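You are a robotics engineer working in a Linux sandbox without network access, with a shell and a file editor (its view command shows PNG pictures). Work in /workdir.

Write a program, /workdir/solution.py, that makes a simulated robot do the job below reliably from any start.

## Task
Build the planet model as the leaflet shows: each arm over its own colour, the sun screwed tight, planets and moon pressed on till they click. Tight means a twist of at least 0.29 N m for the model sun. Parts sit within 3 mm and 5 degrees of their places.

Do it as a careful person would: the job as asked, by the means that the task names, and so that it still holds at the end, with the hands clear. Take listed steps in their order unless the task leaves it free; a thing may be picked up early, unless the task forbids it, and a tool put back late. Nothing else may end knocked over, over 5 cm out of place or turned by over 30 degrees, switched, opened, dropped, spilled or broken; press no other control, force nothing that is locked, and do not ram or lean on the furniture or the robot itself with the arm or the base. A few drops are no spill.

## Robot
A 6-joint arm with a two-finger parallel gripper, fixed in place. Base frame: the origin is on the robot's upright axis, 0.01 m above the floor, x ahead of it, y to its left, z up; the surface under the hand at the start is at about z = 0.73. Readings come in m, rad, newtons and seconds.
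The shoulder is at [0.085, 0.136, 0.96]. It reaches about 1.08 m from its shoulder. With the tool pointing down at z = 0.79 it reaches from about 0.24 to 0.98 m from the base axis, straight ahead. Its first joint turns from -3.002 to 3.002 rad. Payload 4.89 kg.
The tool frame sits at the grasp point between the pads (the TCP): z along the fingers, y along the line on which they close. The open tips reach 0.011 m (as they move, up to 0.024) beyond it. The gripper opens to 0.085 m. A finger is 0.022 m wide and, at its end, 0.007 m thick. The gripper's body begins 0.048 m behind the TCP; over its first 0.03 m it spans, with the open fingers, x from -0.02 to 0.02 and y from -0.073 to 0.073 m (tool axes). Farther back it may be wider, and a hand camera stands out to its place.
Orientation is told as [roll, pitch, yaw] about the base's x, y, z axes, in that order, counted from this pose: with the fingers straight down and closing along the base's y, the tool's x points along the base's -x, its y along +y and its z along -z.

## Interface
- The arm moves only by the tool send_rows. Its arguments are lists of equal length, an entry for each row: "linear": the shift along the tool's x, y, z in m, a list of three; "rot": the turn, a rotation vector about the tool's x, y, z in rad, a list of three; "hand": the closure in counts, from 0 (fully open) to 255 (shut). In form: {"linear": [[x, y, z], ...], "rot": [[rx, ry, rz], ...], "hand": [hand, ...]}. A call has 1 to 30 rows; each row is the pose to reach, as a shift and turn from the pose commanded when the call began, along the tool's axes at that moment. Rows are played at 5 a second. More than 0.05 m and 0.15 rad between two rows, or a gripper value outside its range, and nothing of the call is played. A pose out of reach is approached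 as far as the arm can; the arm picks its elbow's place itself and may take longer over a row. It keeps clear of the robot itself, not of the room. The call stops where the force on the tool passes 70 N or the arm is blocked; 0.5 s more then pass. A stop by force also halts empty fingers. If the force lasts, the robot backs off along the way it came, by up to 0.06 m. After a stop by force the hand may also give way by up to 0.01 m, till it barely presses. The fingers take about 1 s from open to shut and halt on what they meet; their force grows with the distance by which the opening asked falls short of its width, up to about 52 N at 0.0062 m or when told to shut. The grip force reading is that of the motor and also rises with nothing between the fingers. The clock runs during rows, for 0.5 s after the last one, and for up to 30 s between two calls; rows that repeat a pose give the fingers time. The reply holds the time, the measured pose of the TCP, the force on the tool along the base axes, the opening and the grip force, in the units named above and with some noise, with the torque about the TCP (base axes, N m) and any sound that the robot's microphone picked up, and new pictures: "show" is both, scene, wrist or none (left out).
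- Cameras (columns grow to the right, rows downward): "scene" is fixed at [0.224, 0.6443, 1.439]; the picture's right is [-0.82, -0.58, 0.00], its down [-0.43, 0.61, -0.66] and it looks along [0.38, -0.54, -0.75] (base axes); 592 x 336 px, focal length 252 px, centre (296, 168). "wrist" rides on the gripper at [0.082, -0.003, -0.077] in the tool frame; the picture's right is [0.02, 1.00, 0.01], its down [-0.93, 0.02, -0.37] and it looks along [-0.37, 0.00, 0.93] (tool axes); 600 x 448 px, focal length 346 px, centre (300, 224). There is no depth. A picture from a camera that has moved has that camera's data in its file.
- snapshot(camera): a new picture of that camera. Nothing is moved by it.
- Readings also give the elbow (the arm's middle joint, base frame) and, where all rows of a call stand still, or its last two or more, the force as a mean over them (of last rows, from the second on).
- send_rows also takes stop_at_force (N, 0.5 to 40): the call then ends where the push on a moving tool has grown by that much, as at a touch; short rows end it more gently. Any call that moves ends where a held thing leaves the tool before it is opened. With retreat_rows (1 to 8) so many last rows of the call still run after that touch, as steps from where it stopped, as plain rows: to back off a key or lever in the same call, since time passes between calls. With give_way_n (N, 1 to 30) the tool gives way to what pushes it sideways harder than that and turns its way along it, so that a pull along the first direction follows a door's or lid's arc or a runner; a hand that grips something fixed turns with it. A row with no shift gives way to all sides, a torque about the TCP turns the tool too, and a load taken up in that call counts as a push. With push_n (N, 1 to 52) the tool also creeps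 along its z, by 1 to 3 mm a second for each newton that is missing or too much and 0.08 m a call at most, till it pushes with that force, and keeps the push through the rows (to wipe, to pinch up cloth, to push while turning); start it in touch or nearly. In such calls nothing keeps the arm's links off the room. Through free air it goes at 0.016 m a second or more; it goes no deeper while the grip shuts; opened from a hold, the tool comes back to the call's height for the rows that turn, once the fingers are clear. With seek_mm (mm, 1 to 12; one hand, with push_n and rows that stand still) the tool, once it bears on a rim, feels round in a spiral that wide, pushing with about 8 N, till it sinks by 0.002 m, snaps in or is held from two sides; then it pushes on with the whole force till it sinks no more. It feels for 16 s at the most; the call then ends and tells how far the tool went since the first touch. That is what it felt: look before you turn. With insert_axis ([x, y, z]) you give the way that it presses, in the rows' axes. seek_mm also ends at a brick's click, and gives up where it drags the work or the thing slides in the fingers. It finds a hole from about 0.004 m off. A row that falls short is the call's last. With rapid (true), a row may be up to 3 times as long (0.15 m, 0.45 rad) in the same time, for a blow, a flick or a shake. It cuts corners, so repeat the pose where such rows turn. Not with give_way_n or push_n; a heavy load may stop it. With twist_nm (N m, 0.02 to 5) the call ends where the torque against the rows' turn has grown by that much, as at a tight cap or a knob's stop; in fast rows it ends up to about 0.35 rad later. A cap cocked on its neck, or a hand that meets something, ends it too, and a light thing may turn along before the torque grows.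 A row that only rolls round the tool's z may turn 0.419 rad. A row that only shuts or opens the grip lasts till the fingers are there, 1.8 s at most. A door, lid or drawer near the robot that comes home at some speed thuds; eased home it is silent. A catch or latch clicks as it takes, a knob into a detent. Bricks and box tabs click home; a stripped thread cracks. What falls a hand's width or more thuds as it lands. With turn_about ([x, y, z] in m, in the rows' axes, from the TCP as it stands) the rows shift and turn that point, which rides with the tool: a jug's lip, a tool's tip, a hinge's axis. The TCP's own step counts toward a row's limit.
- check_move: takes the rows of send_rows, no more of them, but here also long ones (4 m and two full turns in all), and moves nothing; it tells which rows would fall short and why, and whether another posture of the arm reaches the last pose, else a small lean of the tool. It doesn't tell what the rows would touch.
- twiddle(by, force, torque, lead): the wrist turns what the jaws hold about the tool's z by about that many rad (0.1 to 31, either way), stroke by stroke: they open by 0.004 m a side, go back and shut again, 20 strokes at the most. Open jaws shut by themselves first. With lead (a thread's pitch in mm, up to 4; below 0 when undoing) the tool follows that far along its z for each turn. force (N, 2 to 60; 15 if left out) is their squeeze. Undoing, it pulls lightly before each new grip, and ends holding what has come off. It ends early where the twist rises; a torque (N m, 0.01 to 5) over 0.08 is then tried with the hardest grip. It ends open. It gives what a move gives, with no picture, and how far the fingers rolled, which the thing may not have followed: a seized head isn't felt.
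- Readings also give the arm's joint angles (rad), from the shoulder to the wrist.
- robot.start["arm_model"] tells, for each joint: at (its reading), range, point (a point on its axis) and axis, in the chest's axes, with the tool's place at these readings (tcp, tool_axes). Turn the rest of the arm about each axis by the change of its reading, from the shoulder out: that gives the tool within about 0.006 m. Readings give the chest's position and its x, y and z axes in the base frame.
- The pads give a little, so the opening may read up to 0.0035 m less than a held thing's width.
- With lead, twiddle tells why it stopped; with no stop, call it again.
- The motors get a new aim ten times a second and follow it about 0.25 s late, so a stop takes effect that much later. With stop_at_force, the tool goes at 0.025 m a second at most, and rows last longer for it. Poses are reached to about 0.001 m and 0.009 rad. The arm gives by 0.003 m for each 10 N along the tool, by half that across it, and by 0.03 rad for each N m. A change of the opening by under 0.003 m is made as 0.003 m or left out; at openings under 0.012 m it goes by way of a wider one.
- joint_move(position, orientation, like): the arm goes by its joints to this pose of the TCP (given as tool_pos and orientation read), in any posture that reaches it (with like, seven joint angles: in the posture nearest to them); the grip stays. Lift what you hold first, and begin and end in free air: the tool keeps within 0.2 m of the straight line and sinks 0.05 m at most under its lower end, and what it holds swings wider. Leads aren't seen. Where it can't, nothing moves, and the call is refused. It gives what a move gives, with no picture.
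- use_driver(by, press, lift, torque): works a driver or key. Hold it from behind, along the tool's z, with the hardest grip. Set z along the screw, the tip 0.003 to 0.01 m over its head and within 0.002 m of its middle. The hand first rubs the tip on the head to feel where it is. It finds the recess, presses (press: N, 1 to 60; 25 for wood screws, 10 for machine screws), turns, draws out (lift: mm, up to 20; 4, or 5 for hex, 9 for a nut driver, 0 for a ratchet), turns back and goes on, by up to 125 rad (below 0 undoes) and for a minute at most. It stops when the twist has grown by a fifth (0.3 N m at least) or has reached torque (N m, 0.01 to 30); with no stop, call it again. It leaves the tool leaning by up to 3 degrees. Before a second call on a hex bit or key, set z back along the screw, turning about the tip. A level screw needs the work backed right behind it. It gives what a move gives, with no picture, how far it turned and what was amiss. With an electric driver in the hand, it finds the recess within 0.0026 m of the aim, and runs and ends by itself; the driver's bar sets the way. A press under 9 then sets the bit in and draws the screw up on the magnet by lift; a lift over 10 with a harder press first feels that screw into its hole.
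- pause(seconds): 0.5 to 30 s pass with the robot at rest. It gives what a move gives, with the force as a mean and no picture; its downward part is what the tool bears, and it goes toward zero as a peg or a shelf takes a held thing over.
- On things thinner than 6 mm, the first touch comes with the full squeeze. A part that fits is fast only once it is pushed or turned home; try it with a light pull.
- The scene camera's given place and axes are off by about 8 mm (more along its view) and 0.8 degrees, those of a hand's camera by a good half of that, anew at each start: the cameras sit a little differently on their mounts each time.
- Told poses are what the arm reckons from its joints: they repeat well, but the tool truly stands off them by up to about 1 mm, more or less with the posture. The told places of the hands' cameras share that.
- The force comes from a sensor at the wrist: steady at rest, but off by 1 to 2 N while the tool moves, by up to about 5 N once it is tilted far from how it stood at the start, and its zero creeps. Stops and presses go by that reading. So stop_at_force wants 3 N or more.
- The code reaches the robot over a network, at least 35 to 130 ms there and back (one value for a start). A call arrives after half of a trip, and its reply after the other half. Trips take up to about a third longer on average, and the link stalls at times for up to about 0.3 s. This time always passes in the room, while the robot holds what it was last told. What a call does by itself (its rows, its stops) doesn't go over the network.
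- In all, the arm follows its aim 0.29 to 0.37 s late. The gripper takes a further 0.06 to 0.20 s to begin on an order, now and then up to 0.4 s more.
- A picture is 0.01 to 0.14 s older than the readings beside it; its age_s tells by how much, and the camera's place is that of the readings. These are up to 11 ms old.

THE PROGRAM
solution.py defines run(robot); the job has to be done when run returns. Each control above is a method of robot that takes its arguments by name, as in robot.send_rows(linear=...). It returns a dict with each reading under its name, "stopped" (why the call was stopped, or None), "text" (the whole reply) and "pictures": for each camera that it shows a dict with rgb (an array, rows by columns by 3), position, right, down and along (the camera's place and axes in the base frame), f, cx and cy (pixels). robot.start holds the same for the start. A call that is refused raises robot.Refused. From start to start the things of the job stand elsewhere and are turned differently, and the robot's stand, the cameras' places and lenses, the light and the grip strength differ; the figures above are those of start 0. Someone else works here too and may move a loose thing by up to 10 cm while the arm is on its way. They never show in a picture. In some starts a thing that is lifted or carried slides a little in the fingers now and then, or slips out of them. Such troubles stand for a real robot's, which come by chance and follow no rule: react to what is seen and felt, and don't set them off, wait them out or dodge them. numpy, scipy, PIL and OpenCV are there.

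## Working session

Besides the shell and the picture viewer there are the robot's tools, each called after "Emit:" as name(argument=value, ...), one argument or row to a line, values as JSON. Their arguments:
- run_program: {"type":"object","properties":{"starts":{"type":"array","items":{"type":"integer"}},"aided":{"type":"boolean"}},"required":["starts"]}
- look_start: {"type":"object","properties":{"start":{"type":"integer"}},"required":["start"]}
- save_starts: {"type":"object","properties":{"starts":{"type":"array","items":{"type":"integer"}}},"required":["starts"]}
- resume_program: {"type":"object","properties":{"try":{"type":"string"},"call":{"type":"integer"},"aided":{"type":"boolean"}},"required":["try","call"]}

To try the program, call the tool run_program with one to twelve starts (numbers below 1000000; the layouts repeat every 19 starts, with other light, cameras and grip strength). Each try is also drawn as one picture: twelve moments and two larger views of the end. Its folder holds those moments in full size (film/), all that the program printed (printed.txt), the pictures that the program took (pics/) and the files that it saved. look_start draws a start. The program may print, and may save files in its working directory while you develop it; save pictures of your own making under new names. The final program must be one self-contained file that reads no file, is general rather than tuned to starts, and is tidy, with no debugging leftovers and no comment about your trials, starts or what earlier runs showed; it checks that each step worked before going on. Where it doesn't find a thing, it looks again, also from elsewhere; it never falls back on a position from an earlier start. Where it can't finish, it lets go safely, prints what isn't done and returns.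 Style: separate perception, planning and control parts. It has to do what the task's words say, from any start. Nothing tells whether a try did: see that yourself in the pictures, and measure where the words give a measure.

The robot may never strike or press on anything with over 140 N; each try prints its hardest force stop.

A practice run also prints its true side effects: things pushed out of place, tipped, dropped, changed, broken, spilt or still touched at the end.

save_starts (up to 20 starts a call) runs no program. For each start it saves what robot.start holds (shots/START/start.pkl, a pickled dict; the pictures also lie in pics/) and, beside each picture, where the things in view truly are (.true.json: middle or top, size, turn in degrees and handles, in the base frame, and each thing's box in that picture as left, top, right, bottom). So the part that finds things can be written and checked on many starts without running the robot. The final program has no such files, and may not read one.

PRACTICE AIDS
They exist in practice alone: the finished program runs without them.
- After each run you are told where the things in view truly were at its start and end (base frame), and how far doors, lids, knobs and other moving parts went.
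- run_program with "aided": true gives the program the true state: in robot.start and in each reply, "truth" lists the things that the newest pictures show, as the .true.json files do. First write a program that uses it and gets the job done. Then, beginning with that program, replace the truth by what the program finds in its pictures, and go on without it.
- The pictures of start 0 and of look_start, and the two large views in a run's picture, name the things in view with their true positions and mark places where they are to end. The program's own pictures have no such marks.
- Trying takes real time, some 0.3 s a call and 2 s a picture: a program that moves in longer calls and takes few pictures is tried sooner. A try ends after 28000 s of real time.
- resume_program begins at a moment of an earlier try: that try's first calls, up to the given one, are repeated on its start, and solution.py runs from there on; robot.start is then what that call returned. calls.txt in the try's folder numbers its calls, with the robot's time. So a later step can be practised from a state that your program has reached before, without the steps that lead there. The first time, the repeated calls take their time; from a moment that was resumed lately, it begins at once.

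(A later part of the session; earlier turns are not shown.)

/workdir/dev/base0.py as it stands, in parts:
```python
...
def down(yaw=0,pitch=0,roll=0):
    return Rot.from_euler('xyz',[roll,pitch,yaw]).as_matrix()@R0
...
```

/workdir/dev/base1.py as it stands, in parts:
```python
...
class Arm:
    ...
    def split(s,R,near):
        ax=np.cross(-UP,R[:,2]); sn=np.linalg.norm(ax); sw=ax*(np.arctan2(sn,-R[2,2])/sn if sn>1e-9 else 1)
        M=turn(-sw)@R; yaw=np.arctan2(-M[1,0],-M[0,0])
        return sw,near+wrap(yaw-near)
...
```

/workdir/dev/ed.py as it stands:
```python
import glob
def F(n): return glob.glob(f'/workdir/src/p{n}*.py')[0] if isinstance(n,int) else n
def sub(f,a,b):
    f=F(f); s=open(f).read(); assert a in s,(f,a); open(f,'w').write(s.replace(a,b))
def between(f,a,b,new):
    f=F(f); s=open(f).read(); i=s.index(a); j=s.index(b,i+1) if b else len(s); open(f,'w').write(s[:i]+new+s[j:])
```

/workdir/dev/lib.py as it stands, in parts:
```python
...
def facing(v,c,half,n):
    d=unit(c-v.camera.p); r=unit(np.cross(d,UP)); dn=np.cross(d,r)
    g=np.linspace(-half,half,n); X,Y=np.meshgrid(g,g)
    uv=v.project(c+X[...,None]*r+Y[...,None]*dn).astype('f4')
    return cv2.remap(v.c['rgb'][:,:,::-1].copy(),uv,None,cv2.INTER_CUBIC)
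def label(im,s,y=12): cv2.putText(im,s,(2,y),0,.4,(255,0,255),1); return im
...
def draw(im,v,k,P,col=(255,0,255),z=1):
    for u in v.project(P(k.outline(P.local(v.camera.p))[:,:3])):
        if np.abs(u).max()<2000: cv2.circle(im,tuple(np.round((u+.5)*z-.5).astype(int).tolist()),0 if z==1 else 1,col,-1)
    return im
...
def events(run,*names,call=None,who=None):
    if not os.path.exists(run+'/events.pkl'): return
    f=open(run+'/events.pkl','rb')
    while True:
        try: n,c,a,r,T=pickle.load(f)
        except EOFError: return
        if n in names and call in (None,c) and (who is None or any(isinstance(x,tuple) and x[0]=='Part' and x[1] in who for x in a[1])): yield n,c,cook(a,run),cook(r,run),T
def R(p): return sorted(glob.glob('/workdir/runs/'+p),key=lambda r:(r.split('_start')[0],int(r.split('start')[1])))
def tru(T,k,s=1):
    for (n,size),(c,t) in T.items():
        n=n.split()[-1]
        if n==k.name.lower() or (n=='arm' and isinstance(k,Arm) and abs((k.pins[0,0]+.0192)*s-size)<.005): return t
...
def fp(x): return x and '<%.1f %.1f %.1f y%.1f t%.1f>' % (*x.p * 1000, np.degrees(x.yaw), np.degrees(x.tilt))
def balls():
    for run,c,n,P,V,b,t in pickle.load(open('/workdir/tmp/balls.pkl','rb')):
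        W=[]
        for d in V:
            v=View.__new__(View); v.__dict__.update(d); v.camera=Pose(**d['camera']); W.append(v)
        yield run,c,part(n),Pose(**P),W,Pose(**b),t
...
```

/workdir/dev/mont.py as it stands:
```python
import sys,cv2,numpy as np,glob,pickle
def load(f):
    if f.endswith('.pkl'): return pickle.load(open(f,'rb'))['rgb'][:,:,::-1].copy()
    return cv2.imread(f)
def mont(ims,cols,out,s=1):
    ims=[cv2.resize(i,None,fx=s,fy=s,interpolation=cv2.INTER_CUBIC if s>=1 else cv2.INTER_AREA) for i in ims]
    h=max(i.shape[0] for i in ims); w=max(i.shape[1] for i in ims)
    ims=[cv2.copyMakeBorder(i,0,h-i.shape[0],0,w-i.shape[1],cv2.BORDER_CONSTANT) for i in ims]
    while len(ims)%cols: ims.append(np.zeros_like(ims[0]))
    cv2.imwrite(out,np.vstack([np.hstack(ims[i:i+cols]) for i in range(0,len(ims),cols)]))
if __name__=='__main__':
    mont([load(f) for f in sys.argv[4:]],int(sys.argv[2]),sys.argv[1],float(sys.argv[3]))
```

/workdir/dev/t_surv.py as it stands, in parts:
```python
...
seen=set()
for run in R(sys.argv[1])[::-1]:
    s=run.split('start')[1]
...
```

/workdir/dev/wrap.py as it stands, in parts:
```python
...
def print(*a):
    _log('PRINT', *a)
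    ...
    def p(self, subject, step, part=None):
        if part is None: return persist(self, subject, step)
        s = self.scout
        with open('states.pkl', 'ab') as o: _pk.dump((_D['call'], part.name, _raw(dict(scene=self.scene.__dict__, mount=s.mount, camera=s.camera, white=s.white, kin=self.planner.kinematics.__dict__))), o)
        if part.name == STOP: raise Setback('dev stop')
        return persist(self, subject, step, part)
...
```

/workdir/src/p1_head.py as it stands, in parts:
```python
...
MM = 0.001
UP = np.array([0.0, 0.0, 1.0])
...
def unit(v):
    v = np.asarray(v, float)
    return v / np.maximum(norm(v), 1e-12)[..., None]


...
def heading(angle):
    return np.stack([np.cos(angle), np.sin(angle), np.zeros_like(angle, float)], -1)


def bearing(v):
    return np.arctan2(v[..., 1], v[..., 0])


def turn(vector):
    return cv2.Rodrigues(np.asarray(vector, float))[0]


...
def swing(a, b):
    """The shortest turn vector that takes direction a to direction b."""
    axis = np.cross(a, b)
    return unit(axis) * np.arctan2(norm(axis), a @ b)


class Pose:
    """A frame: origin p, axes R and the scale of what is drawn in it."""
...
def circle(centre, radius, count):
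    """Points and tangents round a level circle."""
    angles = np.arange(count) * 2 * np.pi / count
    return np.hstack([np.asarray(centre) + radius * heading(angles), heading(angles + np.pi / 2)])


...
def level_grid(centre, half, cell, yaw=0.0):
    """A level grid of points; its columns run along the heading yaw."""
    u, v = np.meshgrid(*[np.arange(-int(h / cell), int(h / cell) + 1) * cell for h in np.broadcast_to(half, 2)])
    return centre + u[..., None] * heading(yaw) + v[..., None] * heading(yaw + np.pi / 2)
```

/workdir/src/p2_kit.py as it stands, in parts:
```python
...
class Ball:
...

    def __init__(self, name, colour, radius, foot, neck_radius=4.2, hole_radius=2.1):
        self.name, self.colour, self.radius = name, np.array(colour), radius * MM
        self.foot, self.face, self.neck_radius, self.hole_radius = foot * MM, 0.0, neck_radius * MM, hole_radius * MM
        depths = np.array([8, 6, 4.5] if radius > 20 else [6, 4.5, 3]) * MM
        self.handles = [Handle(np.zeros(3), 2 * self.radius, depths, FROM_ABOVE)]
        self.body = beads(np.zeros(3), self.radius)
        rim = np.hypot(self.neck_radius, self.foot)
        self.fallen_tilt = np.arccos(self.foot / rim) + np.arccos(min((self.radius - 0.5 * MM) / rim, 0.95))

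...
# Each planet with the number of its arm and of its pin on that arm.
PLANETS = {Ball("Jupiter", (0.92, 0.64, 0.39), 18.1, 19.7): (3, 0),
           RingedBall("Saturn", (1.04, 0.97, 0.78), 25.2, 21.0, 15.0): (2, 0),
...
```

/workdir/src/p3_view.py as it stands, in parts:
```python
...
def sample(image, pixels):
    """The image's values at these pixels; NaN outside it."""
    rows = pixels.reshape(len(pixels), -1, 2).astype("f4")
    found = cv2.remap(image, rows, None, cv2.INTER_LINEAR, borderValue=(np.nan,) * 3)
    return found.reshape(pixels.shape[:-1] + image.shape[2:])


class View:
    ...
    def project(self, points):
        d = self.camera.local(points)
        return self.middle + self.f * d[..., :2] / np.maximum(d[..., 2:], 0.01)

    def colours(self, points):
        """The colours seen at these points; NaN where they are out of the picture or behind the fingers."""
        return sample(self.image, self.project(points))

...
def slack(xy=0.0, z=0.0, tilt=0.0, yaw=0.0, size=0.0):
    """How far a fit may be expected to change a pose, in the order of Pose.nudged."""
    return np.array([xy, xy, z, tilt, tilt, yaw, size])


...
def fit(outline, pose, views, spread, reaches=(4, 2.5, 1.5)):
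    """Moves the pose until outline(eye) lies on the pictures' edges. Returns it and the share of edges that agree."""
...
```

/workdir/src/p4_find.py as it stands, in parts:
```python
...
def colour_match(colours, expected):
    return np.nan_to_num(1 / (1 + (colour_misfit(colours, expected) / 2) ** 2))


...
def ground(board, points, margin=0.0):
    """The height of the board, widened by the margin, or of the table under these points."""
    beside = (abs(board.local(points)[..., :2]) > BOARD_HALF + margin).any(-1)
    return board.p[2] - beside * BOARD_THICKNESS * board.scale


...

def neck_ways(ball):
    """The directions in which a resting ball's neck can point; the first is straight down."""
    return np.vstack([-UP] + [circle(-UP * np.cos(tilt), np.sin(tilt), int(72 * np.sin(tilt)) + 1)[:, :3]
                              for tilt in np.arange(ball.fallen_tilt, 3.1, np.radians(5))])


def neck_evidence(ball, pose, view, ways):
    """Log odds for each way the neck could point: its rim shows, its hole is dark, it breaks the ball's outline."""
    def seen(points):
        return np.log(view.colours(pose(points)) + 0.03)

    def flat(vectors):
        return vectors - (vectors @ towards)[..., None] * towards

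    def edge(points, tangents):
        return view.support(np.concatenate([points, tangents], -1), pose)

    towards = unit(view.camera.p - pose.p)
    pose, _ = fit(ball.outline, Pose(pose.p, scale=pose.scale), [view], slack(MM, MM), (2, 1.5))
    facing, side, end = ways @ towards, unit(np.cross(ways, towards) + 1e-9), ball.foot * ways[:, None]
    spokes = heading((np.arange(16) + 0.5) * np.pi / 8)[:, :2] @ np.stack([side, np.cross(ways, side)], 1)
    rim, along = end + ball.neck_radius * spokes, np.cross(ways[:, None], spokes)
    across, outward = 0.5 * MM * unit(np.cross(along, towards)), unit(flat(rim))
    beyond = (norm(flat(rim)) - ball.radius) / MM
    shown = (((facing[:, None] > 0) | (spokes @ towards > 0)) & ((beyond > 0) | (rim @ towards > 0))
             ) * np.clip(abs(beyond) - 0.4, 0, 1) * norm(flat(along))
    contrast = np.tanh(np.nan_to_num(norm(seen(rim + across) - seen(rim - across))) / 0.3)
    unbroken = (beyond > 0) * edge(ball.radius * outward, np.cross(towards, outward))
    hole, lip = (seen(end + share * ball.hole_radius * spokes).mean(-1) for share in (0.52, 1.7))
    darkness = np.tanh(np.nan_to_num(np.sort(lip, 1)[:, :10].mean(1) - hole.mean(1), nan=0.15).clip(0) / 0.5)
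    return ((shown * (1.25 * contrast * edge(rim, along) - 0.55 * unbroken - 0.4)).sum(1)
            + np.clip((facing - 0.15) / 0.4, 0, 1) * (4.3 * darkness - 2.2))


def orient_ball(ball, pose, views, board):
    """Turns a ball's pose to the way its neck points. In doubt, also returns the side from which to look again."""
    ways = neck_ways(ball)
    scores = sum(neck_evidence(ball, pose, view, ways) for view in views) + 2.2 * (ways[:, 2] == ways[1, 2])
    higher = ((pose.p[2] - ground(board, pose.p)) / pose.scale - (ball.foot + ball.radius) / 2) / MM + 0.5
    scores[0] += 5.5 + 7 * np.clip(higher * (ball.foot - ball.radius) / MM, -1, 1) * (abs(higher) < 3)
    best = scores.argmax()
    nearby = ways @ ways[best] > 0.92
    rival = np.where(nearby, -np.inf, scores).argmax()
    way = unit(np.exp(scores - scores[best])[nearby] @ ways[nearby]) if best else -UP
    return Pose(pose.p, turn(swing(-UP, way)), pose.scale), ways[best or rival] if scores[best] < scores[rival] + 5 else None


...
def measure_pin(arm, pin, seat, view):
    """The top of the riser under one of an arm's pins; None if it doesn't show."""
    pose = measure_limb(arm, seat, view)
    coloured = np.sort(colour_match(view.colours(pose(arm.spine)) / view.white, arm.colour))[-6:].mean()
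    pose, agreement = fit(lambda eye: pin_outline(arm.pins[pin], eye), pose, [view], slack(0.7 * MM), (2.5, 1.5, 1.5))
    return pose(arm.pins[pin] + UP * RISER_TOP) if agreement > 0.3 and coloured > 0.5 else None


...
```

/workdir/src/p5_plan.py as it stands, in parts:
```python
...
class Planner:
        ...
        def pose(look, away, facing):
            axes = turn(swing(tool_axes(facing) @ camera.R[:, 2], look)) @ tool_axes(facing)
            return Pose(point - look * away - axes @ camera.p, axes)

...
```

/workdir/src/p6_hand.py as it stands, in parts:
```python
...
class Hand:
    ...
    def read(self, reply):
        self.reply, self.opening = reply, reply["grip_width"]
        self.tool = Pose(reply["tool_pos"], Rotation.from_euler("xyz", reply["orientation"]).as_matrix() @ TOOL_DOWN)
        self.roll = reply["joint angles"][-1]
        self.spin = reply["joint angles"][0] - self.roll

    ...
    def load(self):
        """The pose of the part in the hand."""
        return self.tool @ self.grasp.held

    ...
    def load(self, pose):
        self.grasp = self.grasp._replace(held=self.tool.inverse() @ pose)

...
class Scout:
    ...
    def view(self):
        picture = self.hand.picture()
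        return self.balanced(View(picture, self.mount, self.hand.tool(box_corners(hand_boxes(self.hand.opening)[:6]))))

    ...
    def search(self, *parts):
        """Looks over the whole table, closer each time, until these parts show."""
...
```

```bash
cd /workdir/dev && cat mkset.py t_ori2.py train.py feat.py | head -120; cat > t_bv.py <<'EOF'
from lib import *
ims=[]
for spec in sys.argv[1:]:
    rn,call=spec.split(':'); run=R(rn)[0]
    n,c,(k,P,V,b),r,T=list(events(run,'orient_ball',call=int(call)))[-1]; t=tru(T,k); print(spec,t['centre'],t['tilt'],t['yaw'],fp(r[0]),(P.p[2]-ground(b,P.p))/P.scale)
    for v in (V*3)[:6]: ims.append(label(facing(v,P.p,k.radius*1.45,260),'%s %d'%(spec,v.call)))
mont(ims,6,'/workdir/tmp/m.png')
EOF
grep -h "inspect ( \(Jupiter\|sun\)" ../runs/026_start{27,28,30}/log.txt | cut -c1-140 | awk '{print $1,$5,$9,$11,$17}' | tr '\n' ';'
```

```text
# crops of every recorded ball, saved small
from lib import *
out=[]
def small(v,p):
    u=np.round(v.project(p)).astype(int); h=70; x,y=np.clip(u-h,0,[600-2*h,448-2*h])
    w=copy(v); w.image=v.image[y:y+2*h,x:x+2*h].copy(); w.field=v.field[y:y+2*h,x:x+2*h].copy(); w.middle=v.middle-[x,y]; w.c=dict(rgb=v.c['rgb'][y:y+2*h,x:x+2*h].copy())
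    d=dict(w.__dict__); d['camera']=w.camera.__dict__; del d['told']; return d
for run in R('02[0-9]_*')+R('03*'):
    if not os.path.exists(run+'/events.pkl') or not os.path.exists(run+'/pics'): continue
    E=list(events(run,'set' if '024_' in run else 'orient_ball')); last=None
    for i,(n,c,(k,P,V,b),_,T) in enumerate(E):
        if n!='set' and i+1<len(E) and E[i+1][2][2][0].call==V[0].call: continue
        t=tru(T,k); key=t and (tuple(t['centre']),t['tilt'])
        if not t or key==last or norm(np.array(t['centre'])-P.p)>.005: continue
        last=key
        out.append((run[14:].replace('_start','s'),c,k.name,P.__dict__,[small(v,P.p) for v in V],b.__dict__,t))
pickle.dump(out,open('/workdir/tmp/balls.pkl','wb')); print(len(out))
from lib import *
import collections
S=collections.defaultdict(list)
for run,c,k,P,V,b,t in balls():
    P=fit(k.outline,P,V,slack(.003,.003))[0]
    Q,d=orient_ball(k,P,V,b)
    if d is not None or abs(np.degrees(Q.tilt)-t['tilt'])>6: print(run,c,k.name,len(V),'%.0f'%np.degrees(Q.tilt),t['tilt'],d is not None)
    S[k.name].append(measure(k,P,V[:3])[1]); S[k.name+' low'].append(measure(k,P,V[3::2] or V)[1]); S[k.name+' like']+=[likeness(k,P,v) for v in V]
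for n,v in S.items(): print(n,np.percentile(v,[0,5,25,50]).round(2))
import pickle,numpy as np,sys
from scipy.optimize import minimize
from scipy.special import logsumexp
np.set_printoptions(precision=2,suppress=True,linewidth=200)
names,D=pickle.load(open('/workdir/tmp/feat.pkl','rb'))
rng=np.random.default_rng(0)
def subsets(T,n,m):
    out=set()
    for _ in range(m):
        low=np.where(T[:,2]<.6,0,.25); s=[np.argmin(low+rng.uniform(0,.5,len(T)))]
        while len(s)<min(n,len(T)):
            ap=np.min([np.linalg.norm(T-T[i],axis=1) for i in s],0); c=3*np.maximum(1.15-ap,0)+low+rng.uniform(0,.3,len(T)); c[s]=99; s.append(np.argmin(c))
        out.add(tuple(sorted(s)))
    return out
def make(n,m):
    S=[]
    for run,c,k,ways,X,y,T,hs,foot,rad in D:
        if y and not run.startswith('024') and k=='moon': continue
        for j,s in enumerate(subsets(T,n,m*(2 if y else 1))):
            ex=np.zeros((len(ways),3),'f4'); ex[0,0]=1; ex[0,1]=np.clip((hs[j%4]-(foot+rad)/2+.0005)*(foot-rad)*1e6,-1,1); ex[ways[:,2]==ways[1,2],2]=1
            S.append((np.hstack([X[list(s)].sum(0),ex]),ways@ways[y]>np.cos(.17),ways,y,(run,c,k)))
    return S
N=names+['up','height','ring']; S=make(3,3)
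def train(cols,w0=None):
    A=[(x[:,cols].astype('f8'),g) for x,g,*_ in S]
    def f(w):
        L=.1*w@w; G=.2*w
        for x,g in A:
            s=x@w; p=np.exp(s-s.max()); z=p.sum(); q=np.exp(s[g]-s[g].max()); L+=np.log(z)+s.max()-np.log(q.sum())-s[g].max(); G=G+p@x/z-q@x[g]/q.sum()
        return L,G
    r=minimize(f,np.zeros(len(cols)) if w0 is None else w0,jac=True,method='L-BFGS-B',options=dict(maxiter=25)); return r.fun,r.x
def test(cols,w,n):
    bad=[];ms=[]
    for x,g,ways,y,id in make(n,6):
        s=x[:,cols]@w; b=s.argmax(); m=s[b]-s[ways@ways[b]<np.cos(.5)].max(); e=np.degrees(np.arccos(min(ways[b]@ways[y],1))); ms.append(m)
        if e>18: bad.append('%s/%s:%s%s e%d m%.1f'%(id[0][3:],id[2],'UF'[y>0 and 1 or 0],'UF'[b>0 and 1 or 0],e,m))
    print(n,'views',len(ms),'margins',np.percentile(ms,[5,10,25,50]),len(bad),bad[:12])
if __name__=='__main__':
    cols=[N.index(n) for n in ['up','height','ring']+sys.argv[2:]]; L,w=train(cols)
    for _ in range(int(sys.argv[1])):
        res=sorted(((*train(cols+[j],np.append(w,0)),j) for j in range(len(N)) if j not in cols),key=lambda r:r[0])
        print([(N[j],round(L,1)) for L,_,j in res[:4]]); L,w,j=res[0]; cols.append(j)
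    print(round(L,1),dict(zip([N[c] for c in cols],w.round(2).tolist()))); test(cols,w,3)
    bad=[];ns=[]
    for run,c,k,ways,X,y,T,hs,foot,rad in D:
        if len(T)<7: continue
        for j,s in enumerate(subsets(T,3,8)):
            s=list(s); ex=np.zeros((len(ways),3),'f4'); ex[0,0]=1; ex[0,1]=np.clip((hs[j%4]-(foot+rad)/2+.0005)*(foot-rad)*1e6,-1,1); ex[ways[:,2]==ways[1,2],2]=1
            while True:
                sc=np.hstack([X[s].sum(0),ex])[:,cols]@w; b=sc.argmax(); r=np.argmax(sc-99*(ways@ways[b]>np.cos(.4))); m=sc[b]-sc[r]
                if m>5 or len(s)==7: break
                q=T@ways[b or r]; q[s]=-9; s.append(q.argmax())
            ns.append(len(s)); e=np.degrees(np.arccos(min(ways[b]@ways[y],1)))
            if e>15: bad.append('%s/%s:%d e%d m%.1f'%(run[3:],k,y>0,e,m))
    print('adaptive',np.bincount(ns),bad)
from lib import *
FT={'moon':67.5,'Mercury':62,'Mars':60,'Venus':54,'Earth':57,'Uranus':48,'Neptune':50,'Jupiter':40,'sun':30}
part('moon').foot=8.1*MM; part('moon').radius=7.7*MM
for n,t in FT.items(): part(n).fallen_tilt=np.radians(t)
def feats(ball,pose,view,ways):
    t=unit(view.camera.p-pose.p)
    pose,_=fit(ball.outline,Pose(pose.p,scale=pose.scale),[view],slack(MM,MM),(2,1.5))
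    facing=ways@t; flat=lambda q:q-(q@t)[...,None]*t
    u=unit(np.cross(ways,t)+1e-9); v=np.cross(ways,u)
    c=heading((np.arange(16)+.5)*np.pi/8)[:,:2]
    n=c@np.stack([u,v],1); tan=np.cross(ways[:,None],n); out=unit(np.cross(tan,t))*np.sign(facing)[:,None,None]
    L=lambda q:np.log(view.colours(pose(q))+.03)
    F={}
    rim=ball.foot*ways[:,None]+ball.neck_radius*n
    rho=norm(flat(rim))-ball.radius
    vis=((facing[:,None]>0)|(n@t>0))
    ln=norm(flat(tan))
    wo=vis*np.clip(rho/MM-.4,0,1)*ln; wi=vis*(rim@t>0)*np.clip(-rho/MM-.4,0,1)*ln
    sup=view.support(np.concatenate([rim,tan],-1),pose)
    e=np.nan_to_num(norm(L(rim+.5*MM*out)-L(rim-.5*MM*out)))
    e2=np.nan_to_num(np.minimum(norm(L(rim+1.5*MM*out)-L(rim+.5*MM*out)),norm(L(rim-1.5*MM*out)-L(rim-.5*MM*out))))
    for k,w in (('o',wo),('i',wi)):
        F['n'+k]=w.sum(1)/4; F['sup'+k]=(w*sup).sum(1)/4; F['e'+k]=(w*np.tanh(e/.3)*sup).sum(1)/4; F['pk'+k]=(w*(e-e2)/(e+e2+.06)).sum(1)/4
        F['s3'+k]=(w*sup.clip(0)**4).sum(1)/4
    r=unit(flat(rim)); sil=r*ball.radius
    F['silsup']=(wo*view.support(np.concatenate([sil,np.cross(t,r)],-1),pose)).sum(1)/4
    F['sile']=(wo*np.tanh(np.nan_to_num(norm(L(sil+.5*MM*r)-L(sil-.5*MM*r)))/.3)).sum(1)/4
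    own,mid,far=L(sil-1*MM*r),L((sil+flat(rim))/2),L(flat(rim)+1*MM*r)
    a,b=norm(mid-far),norm(mid-own); F['sim']=(wo*np.nan_to_num((a-b)/(a+b+.1))).sum(1)/4
    ti=lambda x:x-x.mean(-1,keepdims=True)
    a,b=norm(ti(mid-far)),norm(ti(mid-own)); F['simt']=(wo*np.nan_to_num((a-b)/(a+b+.06))).sum(1)/4
    F['far']=(wo*np.tanh(np.nan_to_num(norm(ti(mid-far)))/.15)).sum(1)/4
    h=np.clip((facing-.15)/.4,0,1); F['nh']=h
    hole=ball.foot*ways[:,None]+2.1*MM*n
    F['hsup']=h*(ln*view.support(np.concatenate([hole,tan],-1),pose)).sum(1)/ln.sum(1)
    d=np.nan_to_num(L(ball.foot*ways[:,None]+3.3*MM*n).mean(-1)-L(ball.foot*ways[:,None]+1.0*MM*n).mean(-1))
    F['hmean']=h*np.tanh(d/.3).mean(1); F['hmin']=h*np.tanh(np.minimum(d,np.roll(d,8,1))/.3).mean(1)
    F['hold']=h*np.tanh(hole_evidence(ball,pose,view,ways).clip(0))
    axes=turn(swing(UP,t)); sb=neck_shows(ball,ways,t)[0]; F['nb']=sb
460 sun) 779.0 t0.0> ;487 sun) 778.6 t51.5> ;515 sun) 779.0 t0.0> ;586 Jupiter) 776.5 t0.0> t0;618 Jupiter) 774.4 t91.1> t90;642 Jupiter) 775.2 t151.4> t154;664 Jupiter) 774.5 t91.1> t90;688 Jupiter) 775.0 t0.0> t40;741 Jupiter) 775.3 t0.0> t40;822 Jupiter) 775.2 t0.0> t40;899 Jupiter) 775.1 t0.0> y153.0;973 Jupiter) 775.1 t0.0> t40;1049 Jupiter) 775.2 t0.0> y152.0;75 Jupiter) 758.4 t61.1> y-125.0;455 sun) 762.0 t0.0> y-121.0;474 sun) 761.8 t0.0> y-130.0;496 sun) 762.8 t95.8> y-156.0;515 sun) 761.7 t0.0> y-164.0;587 sun) 761.6 t50.8> y-134.0;608 sun) 762.2 t0.0> t0;667 Jupiter) 759.9 t0.0> t0;686 Jupiter) 757.7 t89.9> t90;718 Jupiter) 758.3 t0.0> t39;764 Jupiter) 758.0 t0.0> t40;805 Jupiter) 758.0 t49.8> t40;884 Jupiter) 757.2 t91.1> y172.0;914 Jupiter) 758.1 t0.0> y-143.0;950 Jupiter) 758.2 t41.1> t40;986 Jupiter) 758.4 t60.8> y-155.0;1012 Jupiter) 759.8 t0.0> t0;1039 Jupiter) 759.9 t0.0>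 t0;577 sun) 762.4 t0.0> y71.0;599 sun) 762.2 t0.0> y59.0;622 sun) 762.3 t95.8> y24.0;641 sun) 762.1 t0.0> t54;717 sun) 762.2 t0.0> y15.0;788 sun) 762.2 t50.8> y-76.0;824 sun) 762.3 t0.0> y9.0;895 Jupiter) 760.6 t0.0> t0;923 Jupiter) 757.0 t95.7> t90;945 Jupiter) 757.7 t95.1> t90;972 Jupiter) 758.3 t61.1> t61;992 Jupiter) 760.1 t0.0> t0;1035 Jupiter) 760.4 t0.0> t0;
```

```bash
cd /workdir/dev && python t_bv.py 026_start28:718 026_start27:688 026_start30:992 026_start30:641 026_start30:577
```

```text
026_start28:718 [0.692, -0.057, 0.759] 39 -137.0 <691.6 -56.0 758.3 y0.0 t0.0> 0.01739734982898494
026_start27:688 [0.575, -0.108, 0.774] 40 153.0 <575.6 -109.0 775.0 y0.0 t0.0> 0.018116013905459173
026_start30:992 [0.614, 0.0, 0.759] 0 -132.0 <614.2 -0.2 760.1 y0.0 t0.0> 0.01942624891748371
026_start30:641 [0.646, -0.045, 0.763] 54 15.0 <645.5 -44.8 762.1 y0.0 t0.0> 0.021470370171438238
026_start30:577 [0.623, -0.18, 0.763] 0 71.0 <622.8 -179.8 762.4 y0.0 t0.0> 0.021810651861886257
```

View /workdir/tmp/m.png

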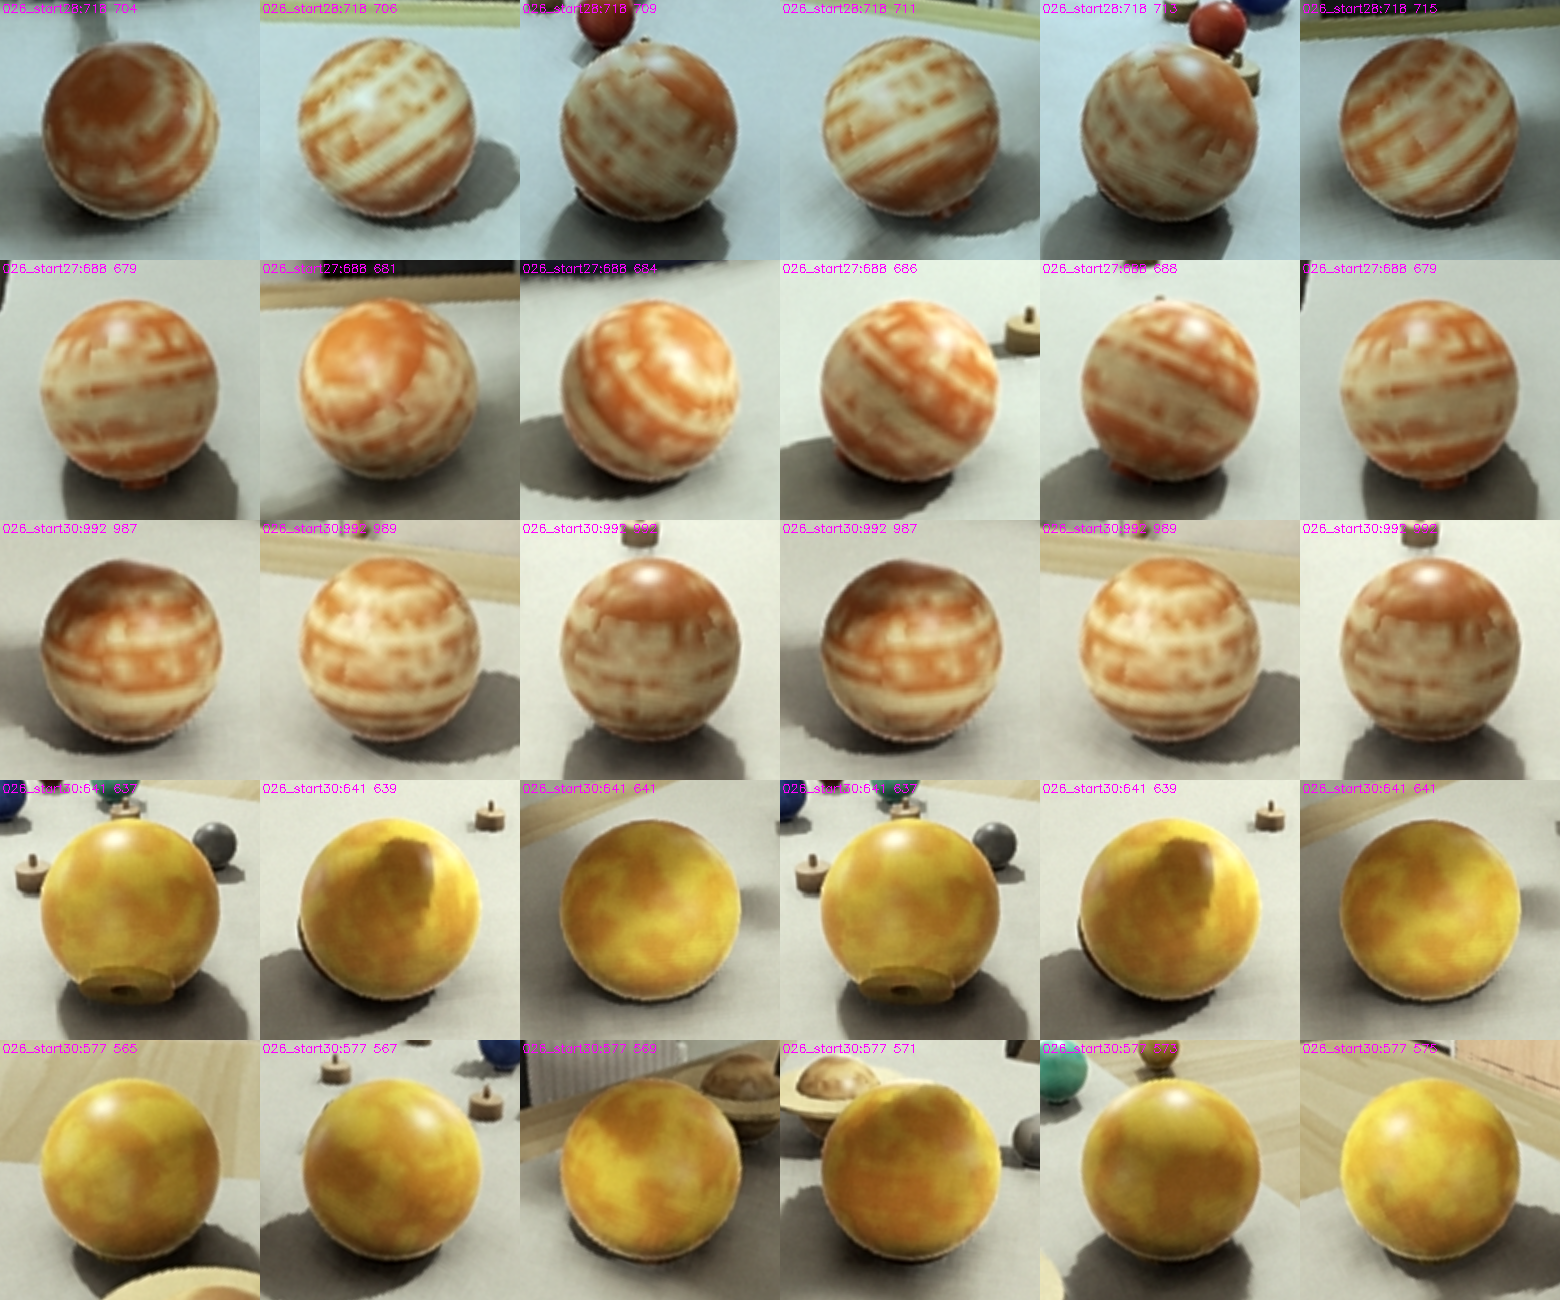

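```bash
cd /workdir/dev && cat > e13.py <<'EOF'
from ed import *
sub(4,'''    coloured = np.sort(colour_match(view.colours(pose(arm.spine)) / view.white, arm.colour))[-6:].mean()
''','')
sub(4,' and coloured > 0.5','')
between(4,'def neck_ways','def neck_evidence','''def neck_ways(ball):
    """The directions in which a resting ball's neck can point; the first is straight down."""
    step = min(0.087, MM / ball.foot)
    return np.vstack([-UP] + [circle(-UP * np.cos(tilt), np.sin(tilt), int(2 * np.pi * np.sin(tilt) / step) + 1)[:, :3]
                              for tilt in np.arange(ball.fallen_tilt, 3.1, step)])


def band_evidence(ball, pose, view, ways):
    """Log odds for each way the neck could point, from how well a banded planet's stripes run round it."""
    disc = level_grid(UP, 1.2, 0.1).reshape(-1, 3)
    points = ball.radius * unit(disc) @ turn(swing(UP, unit(view.camera.p - pose.p))).T
    pixels = view.project(pose.p + points)
    slopes = np.stack([view.project(pose.p + points + np.cross(1e-3 * e, points)) - pixels for e in np.eye(3)], 1)
    along = heading(2 * bearing(ways @ slopes))[..., :2]
    return -25 * (np.nan_to_num(sample(view.field, pixels))[:, None] * along).sum(-1).mean(0)


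''')
sub(4,'''    higher = (''','''    scores += sum(band_evidence(ball, pose, view, ways) for view in views if ball.banded)
    higher = (''')
sub(2,'neck_radius=4.2, hole_radius=2.1):\n        self.name, self.colour, self.radius = name, np.array(colour), radius * MM','neck_radius=4.2, hole_radius=2.1, banded=False):\n        self.name, self.colour, self.radius, self.banded = name, np.array(colour), radius * MM, banded')
sub(2,'18.1, 19.7)','18.1, 19.7, banded=True)')
sub('mkset.py',"R('02[0-9]_*')+R('03*')","R(sys.argv[1])")
sub('mkset.py',"out=[]","out=[x for x in pickle.load(open('/workdir/tmp/balls.pkl','rb')) if not any(x[0]==r[14:].replace('_start','s') for r in R(sys.argv[1]))]")
EOF
python e13.py; python mkset.py '02[56]_*'; cat > t_ori2.py <<'EOF'
from lib import *
import collections
N=collections.Counter(); out=[]
for run,c,k,P,V,b,t in balls():
    if sys.argv[1:] and k.name not in sys.argv[1:]: continue
    P=fit(k.outline,P,V,slack(.003,.003))[0]
    Q,d=orient_ball(k,P,V,b); N[k.name,t['tilt']>10]+=1
    if d is not None or abs(np.degrees(Q.tilt)-t['tilt'])>6: print(run,c,k.name,len(V),'%.0f'%np.degrees(Q.tilt),t['tilt'],'doubt' if d is not None else '',end='; ')
print(N)
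EOF
time python t_ori2.py
```

```text
266
021s9 500 Neptune 3 53 50 doubt; 023s0 241 sun 3 0 0 doubt; 023s0 377 Neptune 3 0 0 doubt; 023s0 399 moon 3 0 0 doubt; 023s0 438 moon 3 0 0 doubt; 023s0 457 moon 3 0 0 doubt; 023s0 477 moon 3 65 67 doubt; 023s0 500 moon 3 67 67 doubt; 023s0 519 moon 3 66 67 doubt; 023s0 538 moon 3 117 122 doubt; 023s3 429 moon 3 0 0 doubt; 023s3 448 moon 3 0 68 doubt; 023s3 808 moon 3 65 68 doubt; 023s4 348 sun 3 0 0 doubt; 023s4 456 Uranus 3 49 49 doubt; 023s4 521 moon 3 0 0 doubt; 023s4 544 moon 3 120 122 doubt; 023s4 621 moon 3 70 68 doubt; 023s8 293 sun 3 0 0 doubt; 023s14 442 Uranus 3 89 90 doubt; 023s14 461 Uranus 3 0 47 doubt; 024s4 145 Mercury 9 63 62 doubt; 024s13 193 moon 9 115 122 ; 024s13 226 moon 9 115 122 ; 025s17 441 sun 7 0 0 doubt; 026s22 538 sun 7 0 0 doubt; 026s22 759 sun 7 51 54 doubt; 026s22 786 sun 7 0 0 doubt; 026s27 1882 Mercury 3 0 62 ; 026s28 474 sun 3 0 54 ; 026s28 515 sun 3 0 54 doubt; 026s29 1070 Uranus 7 0 0 doubt; 026s29 1305 Venus 6 0 0 doubt; 026s29 1563 Venus 3 54 55 doubt; 026s30 599 sun 4 0 54 ; 026s30 641 sun 3 0 54 ; 026s30 717 sun 7 0 54 doubt; Counter({('Jupiter', False): 26, ('Jupiter', True): 23, ('Uranus', False): 19, ('Neptune', False): 19, ('moon', False): 19, ('Venus', False): 18, ('sun', True): 18, ('Mercury', False): 17, ('Earth', False): 16, ('Mercury', True): 15, ('sun', False): 14, ('moon', True): 14, ('Mars', False): 13, ('Uranus', True): 11, ('Neptune', True): 8, ('Venus', True): 8, ('Mars', True): 5, ('Earth', True): 3})
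real	1m1.668s
user	0m59.051s
sys	0m2.808s
```

```bash
cd /workdir/dev && cat > t_sun.py <<'EOF'
from lib import *
ims=[]
for run,c,k,P,V,b,t in balls():
    if '%s:%d'%(run,c) not in sys.argv[1:]: continue
    P=fit(k.outline,P,V,slack(.003,.003))[0]; W=neck_ways(k); E=np.array([neck_evidence(k,P,v,W) for v in V]); s=E.sum(0)
    j=np.where(abs(np.degrees(np.arccos(-W[:,2]))-t['tilt'])<4,s,-99).argmax(); print(run,c,E[:,0],E[:,j],np.degrees(np.arccos(-W[j,2])),s.max())
    for v in V[:3]:
        Q,_=fit(k.outline,Pose(P.p,scale=P.scale),[v],slack(MM,MM),(2,1.5)); Q=Pose(Q.p,turn(swing(-UP,W[j])),Q.scale)
        z=3; im=cv2.resize(v.c['rgb'][:,:,::-1],None,fx=z,fy=z,interpolation=cv2.INTER_CUBIC)
        for u in v.project(Q(np.vstack([circle(-UP*k.foot,k.neck_radius,24),circle(-UP*k.foot,k.hole_radius,8)])[:,:3])): cv2.circle(im,tuple(np.round((u+.5)*z-.5).astype(int).tolist()),1,(255,0,255),-1)
        ims.append(draw(im,v,k,Pose(Q.p,scale=Q.scale),(255,0,0),z))
mont(ims,3,'/workdir/tmp/m.png')
EOF
python t_sun.py 026s28:474 026s30:641 026s27:1882
```

```text
026s27 1882 [0.4213 0.0196 2.8   ] [ 0.0882 -0.701  -2.788 ] 62.606367470595465 3.240894852292952
026s28 474 [-1.4794  0.239  -0.8522] [0.     0.6184 2.0963] 56.10723325514693 2.7147681992179593
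026s30 641 [-0.2223 -0.2626  0.4991] [0.2823 0.     0.4897] 50.82651624933289 1.9318928521828473
```

View /workdir/tmp/m.png

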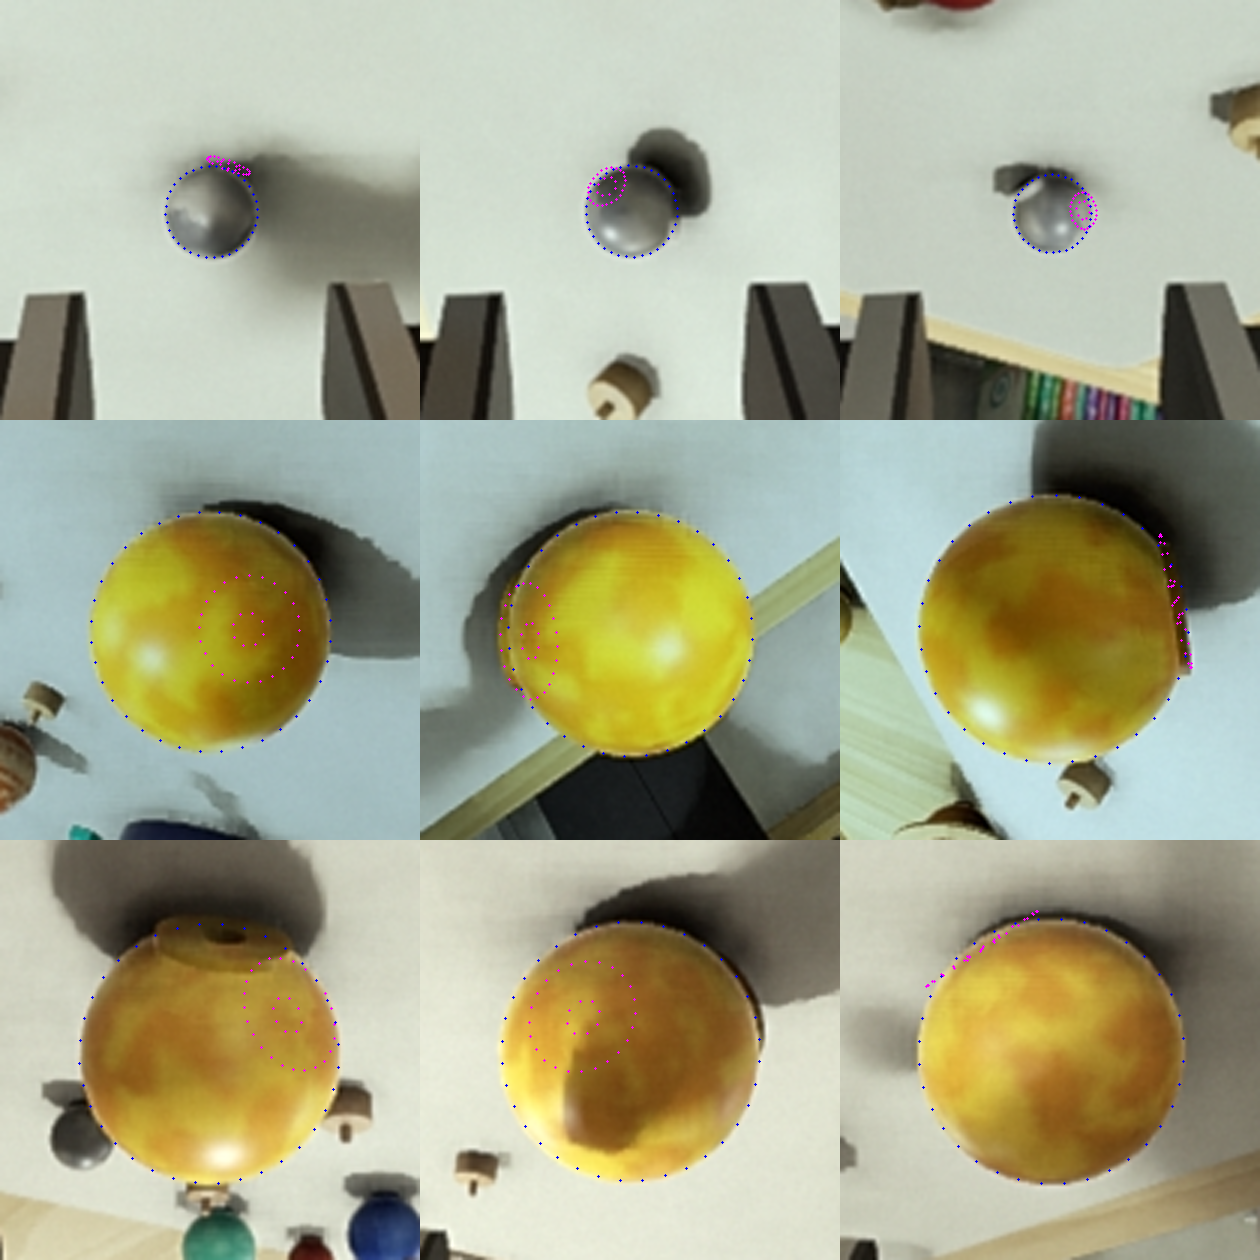

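```bash
cd /workdir/dev && cat > t_dep.py <<'EOF'
import glob,re,sys,collections
S=collections.defaultdict(list)
for f in sorted(glob.glob('/workdir/runs/'+sys.argv[1]+'/log.txt')):
    L=open(f).read().split('\n'); i=0
    while i<len(L):
        if 'measure_pin' in L[i] and 'None' not in L[i].split('TRUE')[0]:
            name=[l for l in L[i-3:i] if 'measure_held' in l][-1]; tilt=re.search(r'\] y\S+ t(\d+)',name); name=name.split('(')[1].split()[0]; j=i+1; d=[]; snap=None
            while j<len(L) and not any(w in L[j] for w in ('PRINT','route','>  install')):
                if ' lower (' in L[j]: d.append(float(L[j].split('-> ')[1].split()[0])*1e3)
                if 'snap' in L[j] and snap is None: snap=(re.findall(r"force': (\d+)",L[j])+['?'])[0]
                j+=1
            if d: S[name,snap is not None].append('%.1f%s%s'%(min(d) if snap is None else d[-1],'/%d'%len(d) if len(d)>1 else '',('@'+snap if snap!='4' else '!') if snap else 't'+(tilt[1] if tilt else '')))
        i+=1
for k in sorted(S): print(k,' '.join(S[k]))
EOF
python t_dep.py '02[356]_*'
```

```text
('Earth', True) -0.0! 0.1! -0.1! 4.8/2@9 -0.4@6
('Jupiter', False) 4.7/2t40 5.0/17t40 5.4/17t40 5.0/17t40 5.1/17t40 4.8t40 4.2t40 4.1t40 -1.7t1 0.2t0
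('Jupiter', True) -0.2! 4.0@12 3.9@6 0.1! 0.8@6 3.3@6 0.6! 1.6@6 1.2@6 0.1!
('Mars', True) -0.5! 1.7@6 -0.7! 0.0@6 -1.4!
('Mercury', False) 5.6/17t62
('Mercury', True) 1.1@6 0.1! 1.2@6
('Neptune', True) 0.3@6 0.8! 2.0@6 0.6@6 -0.3! 0.6! 1.2@6 1.0@6 0.2@6 -0.1@6
('Saturn', True) -0.3! -0.5! 3.6@6 -1.2! 0.0! -0.6! 0.5@6 3.1/4@6 -1.2@9
('Uranus', True) 0.5@6 -0.0! 0.9@6 -0.2! 0.2! 1.2! 0.5/5! 1.0! 1.5@6 2.4/2! 0.6!
('Venus', True) 0.7@6 -0.0! 1.1@6 -0.7!
('moon', True) 1.1@6 0.4! 0.3@6 0.1! 4.5@6
```

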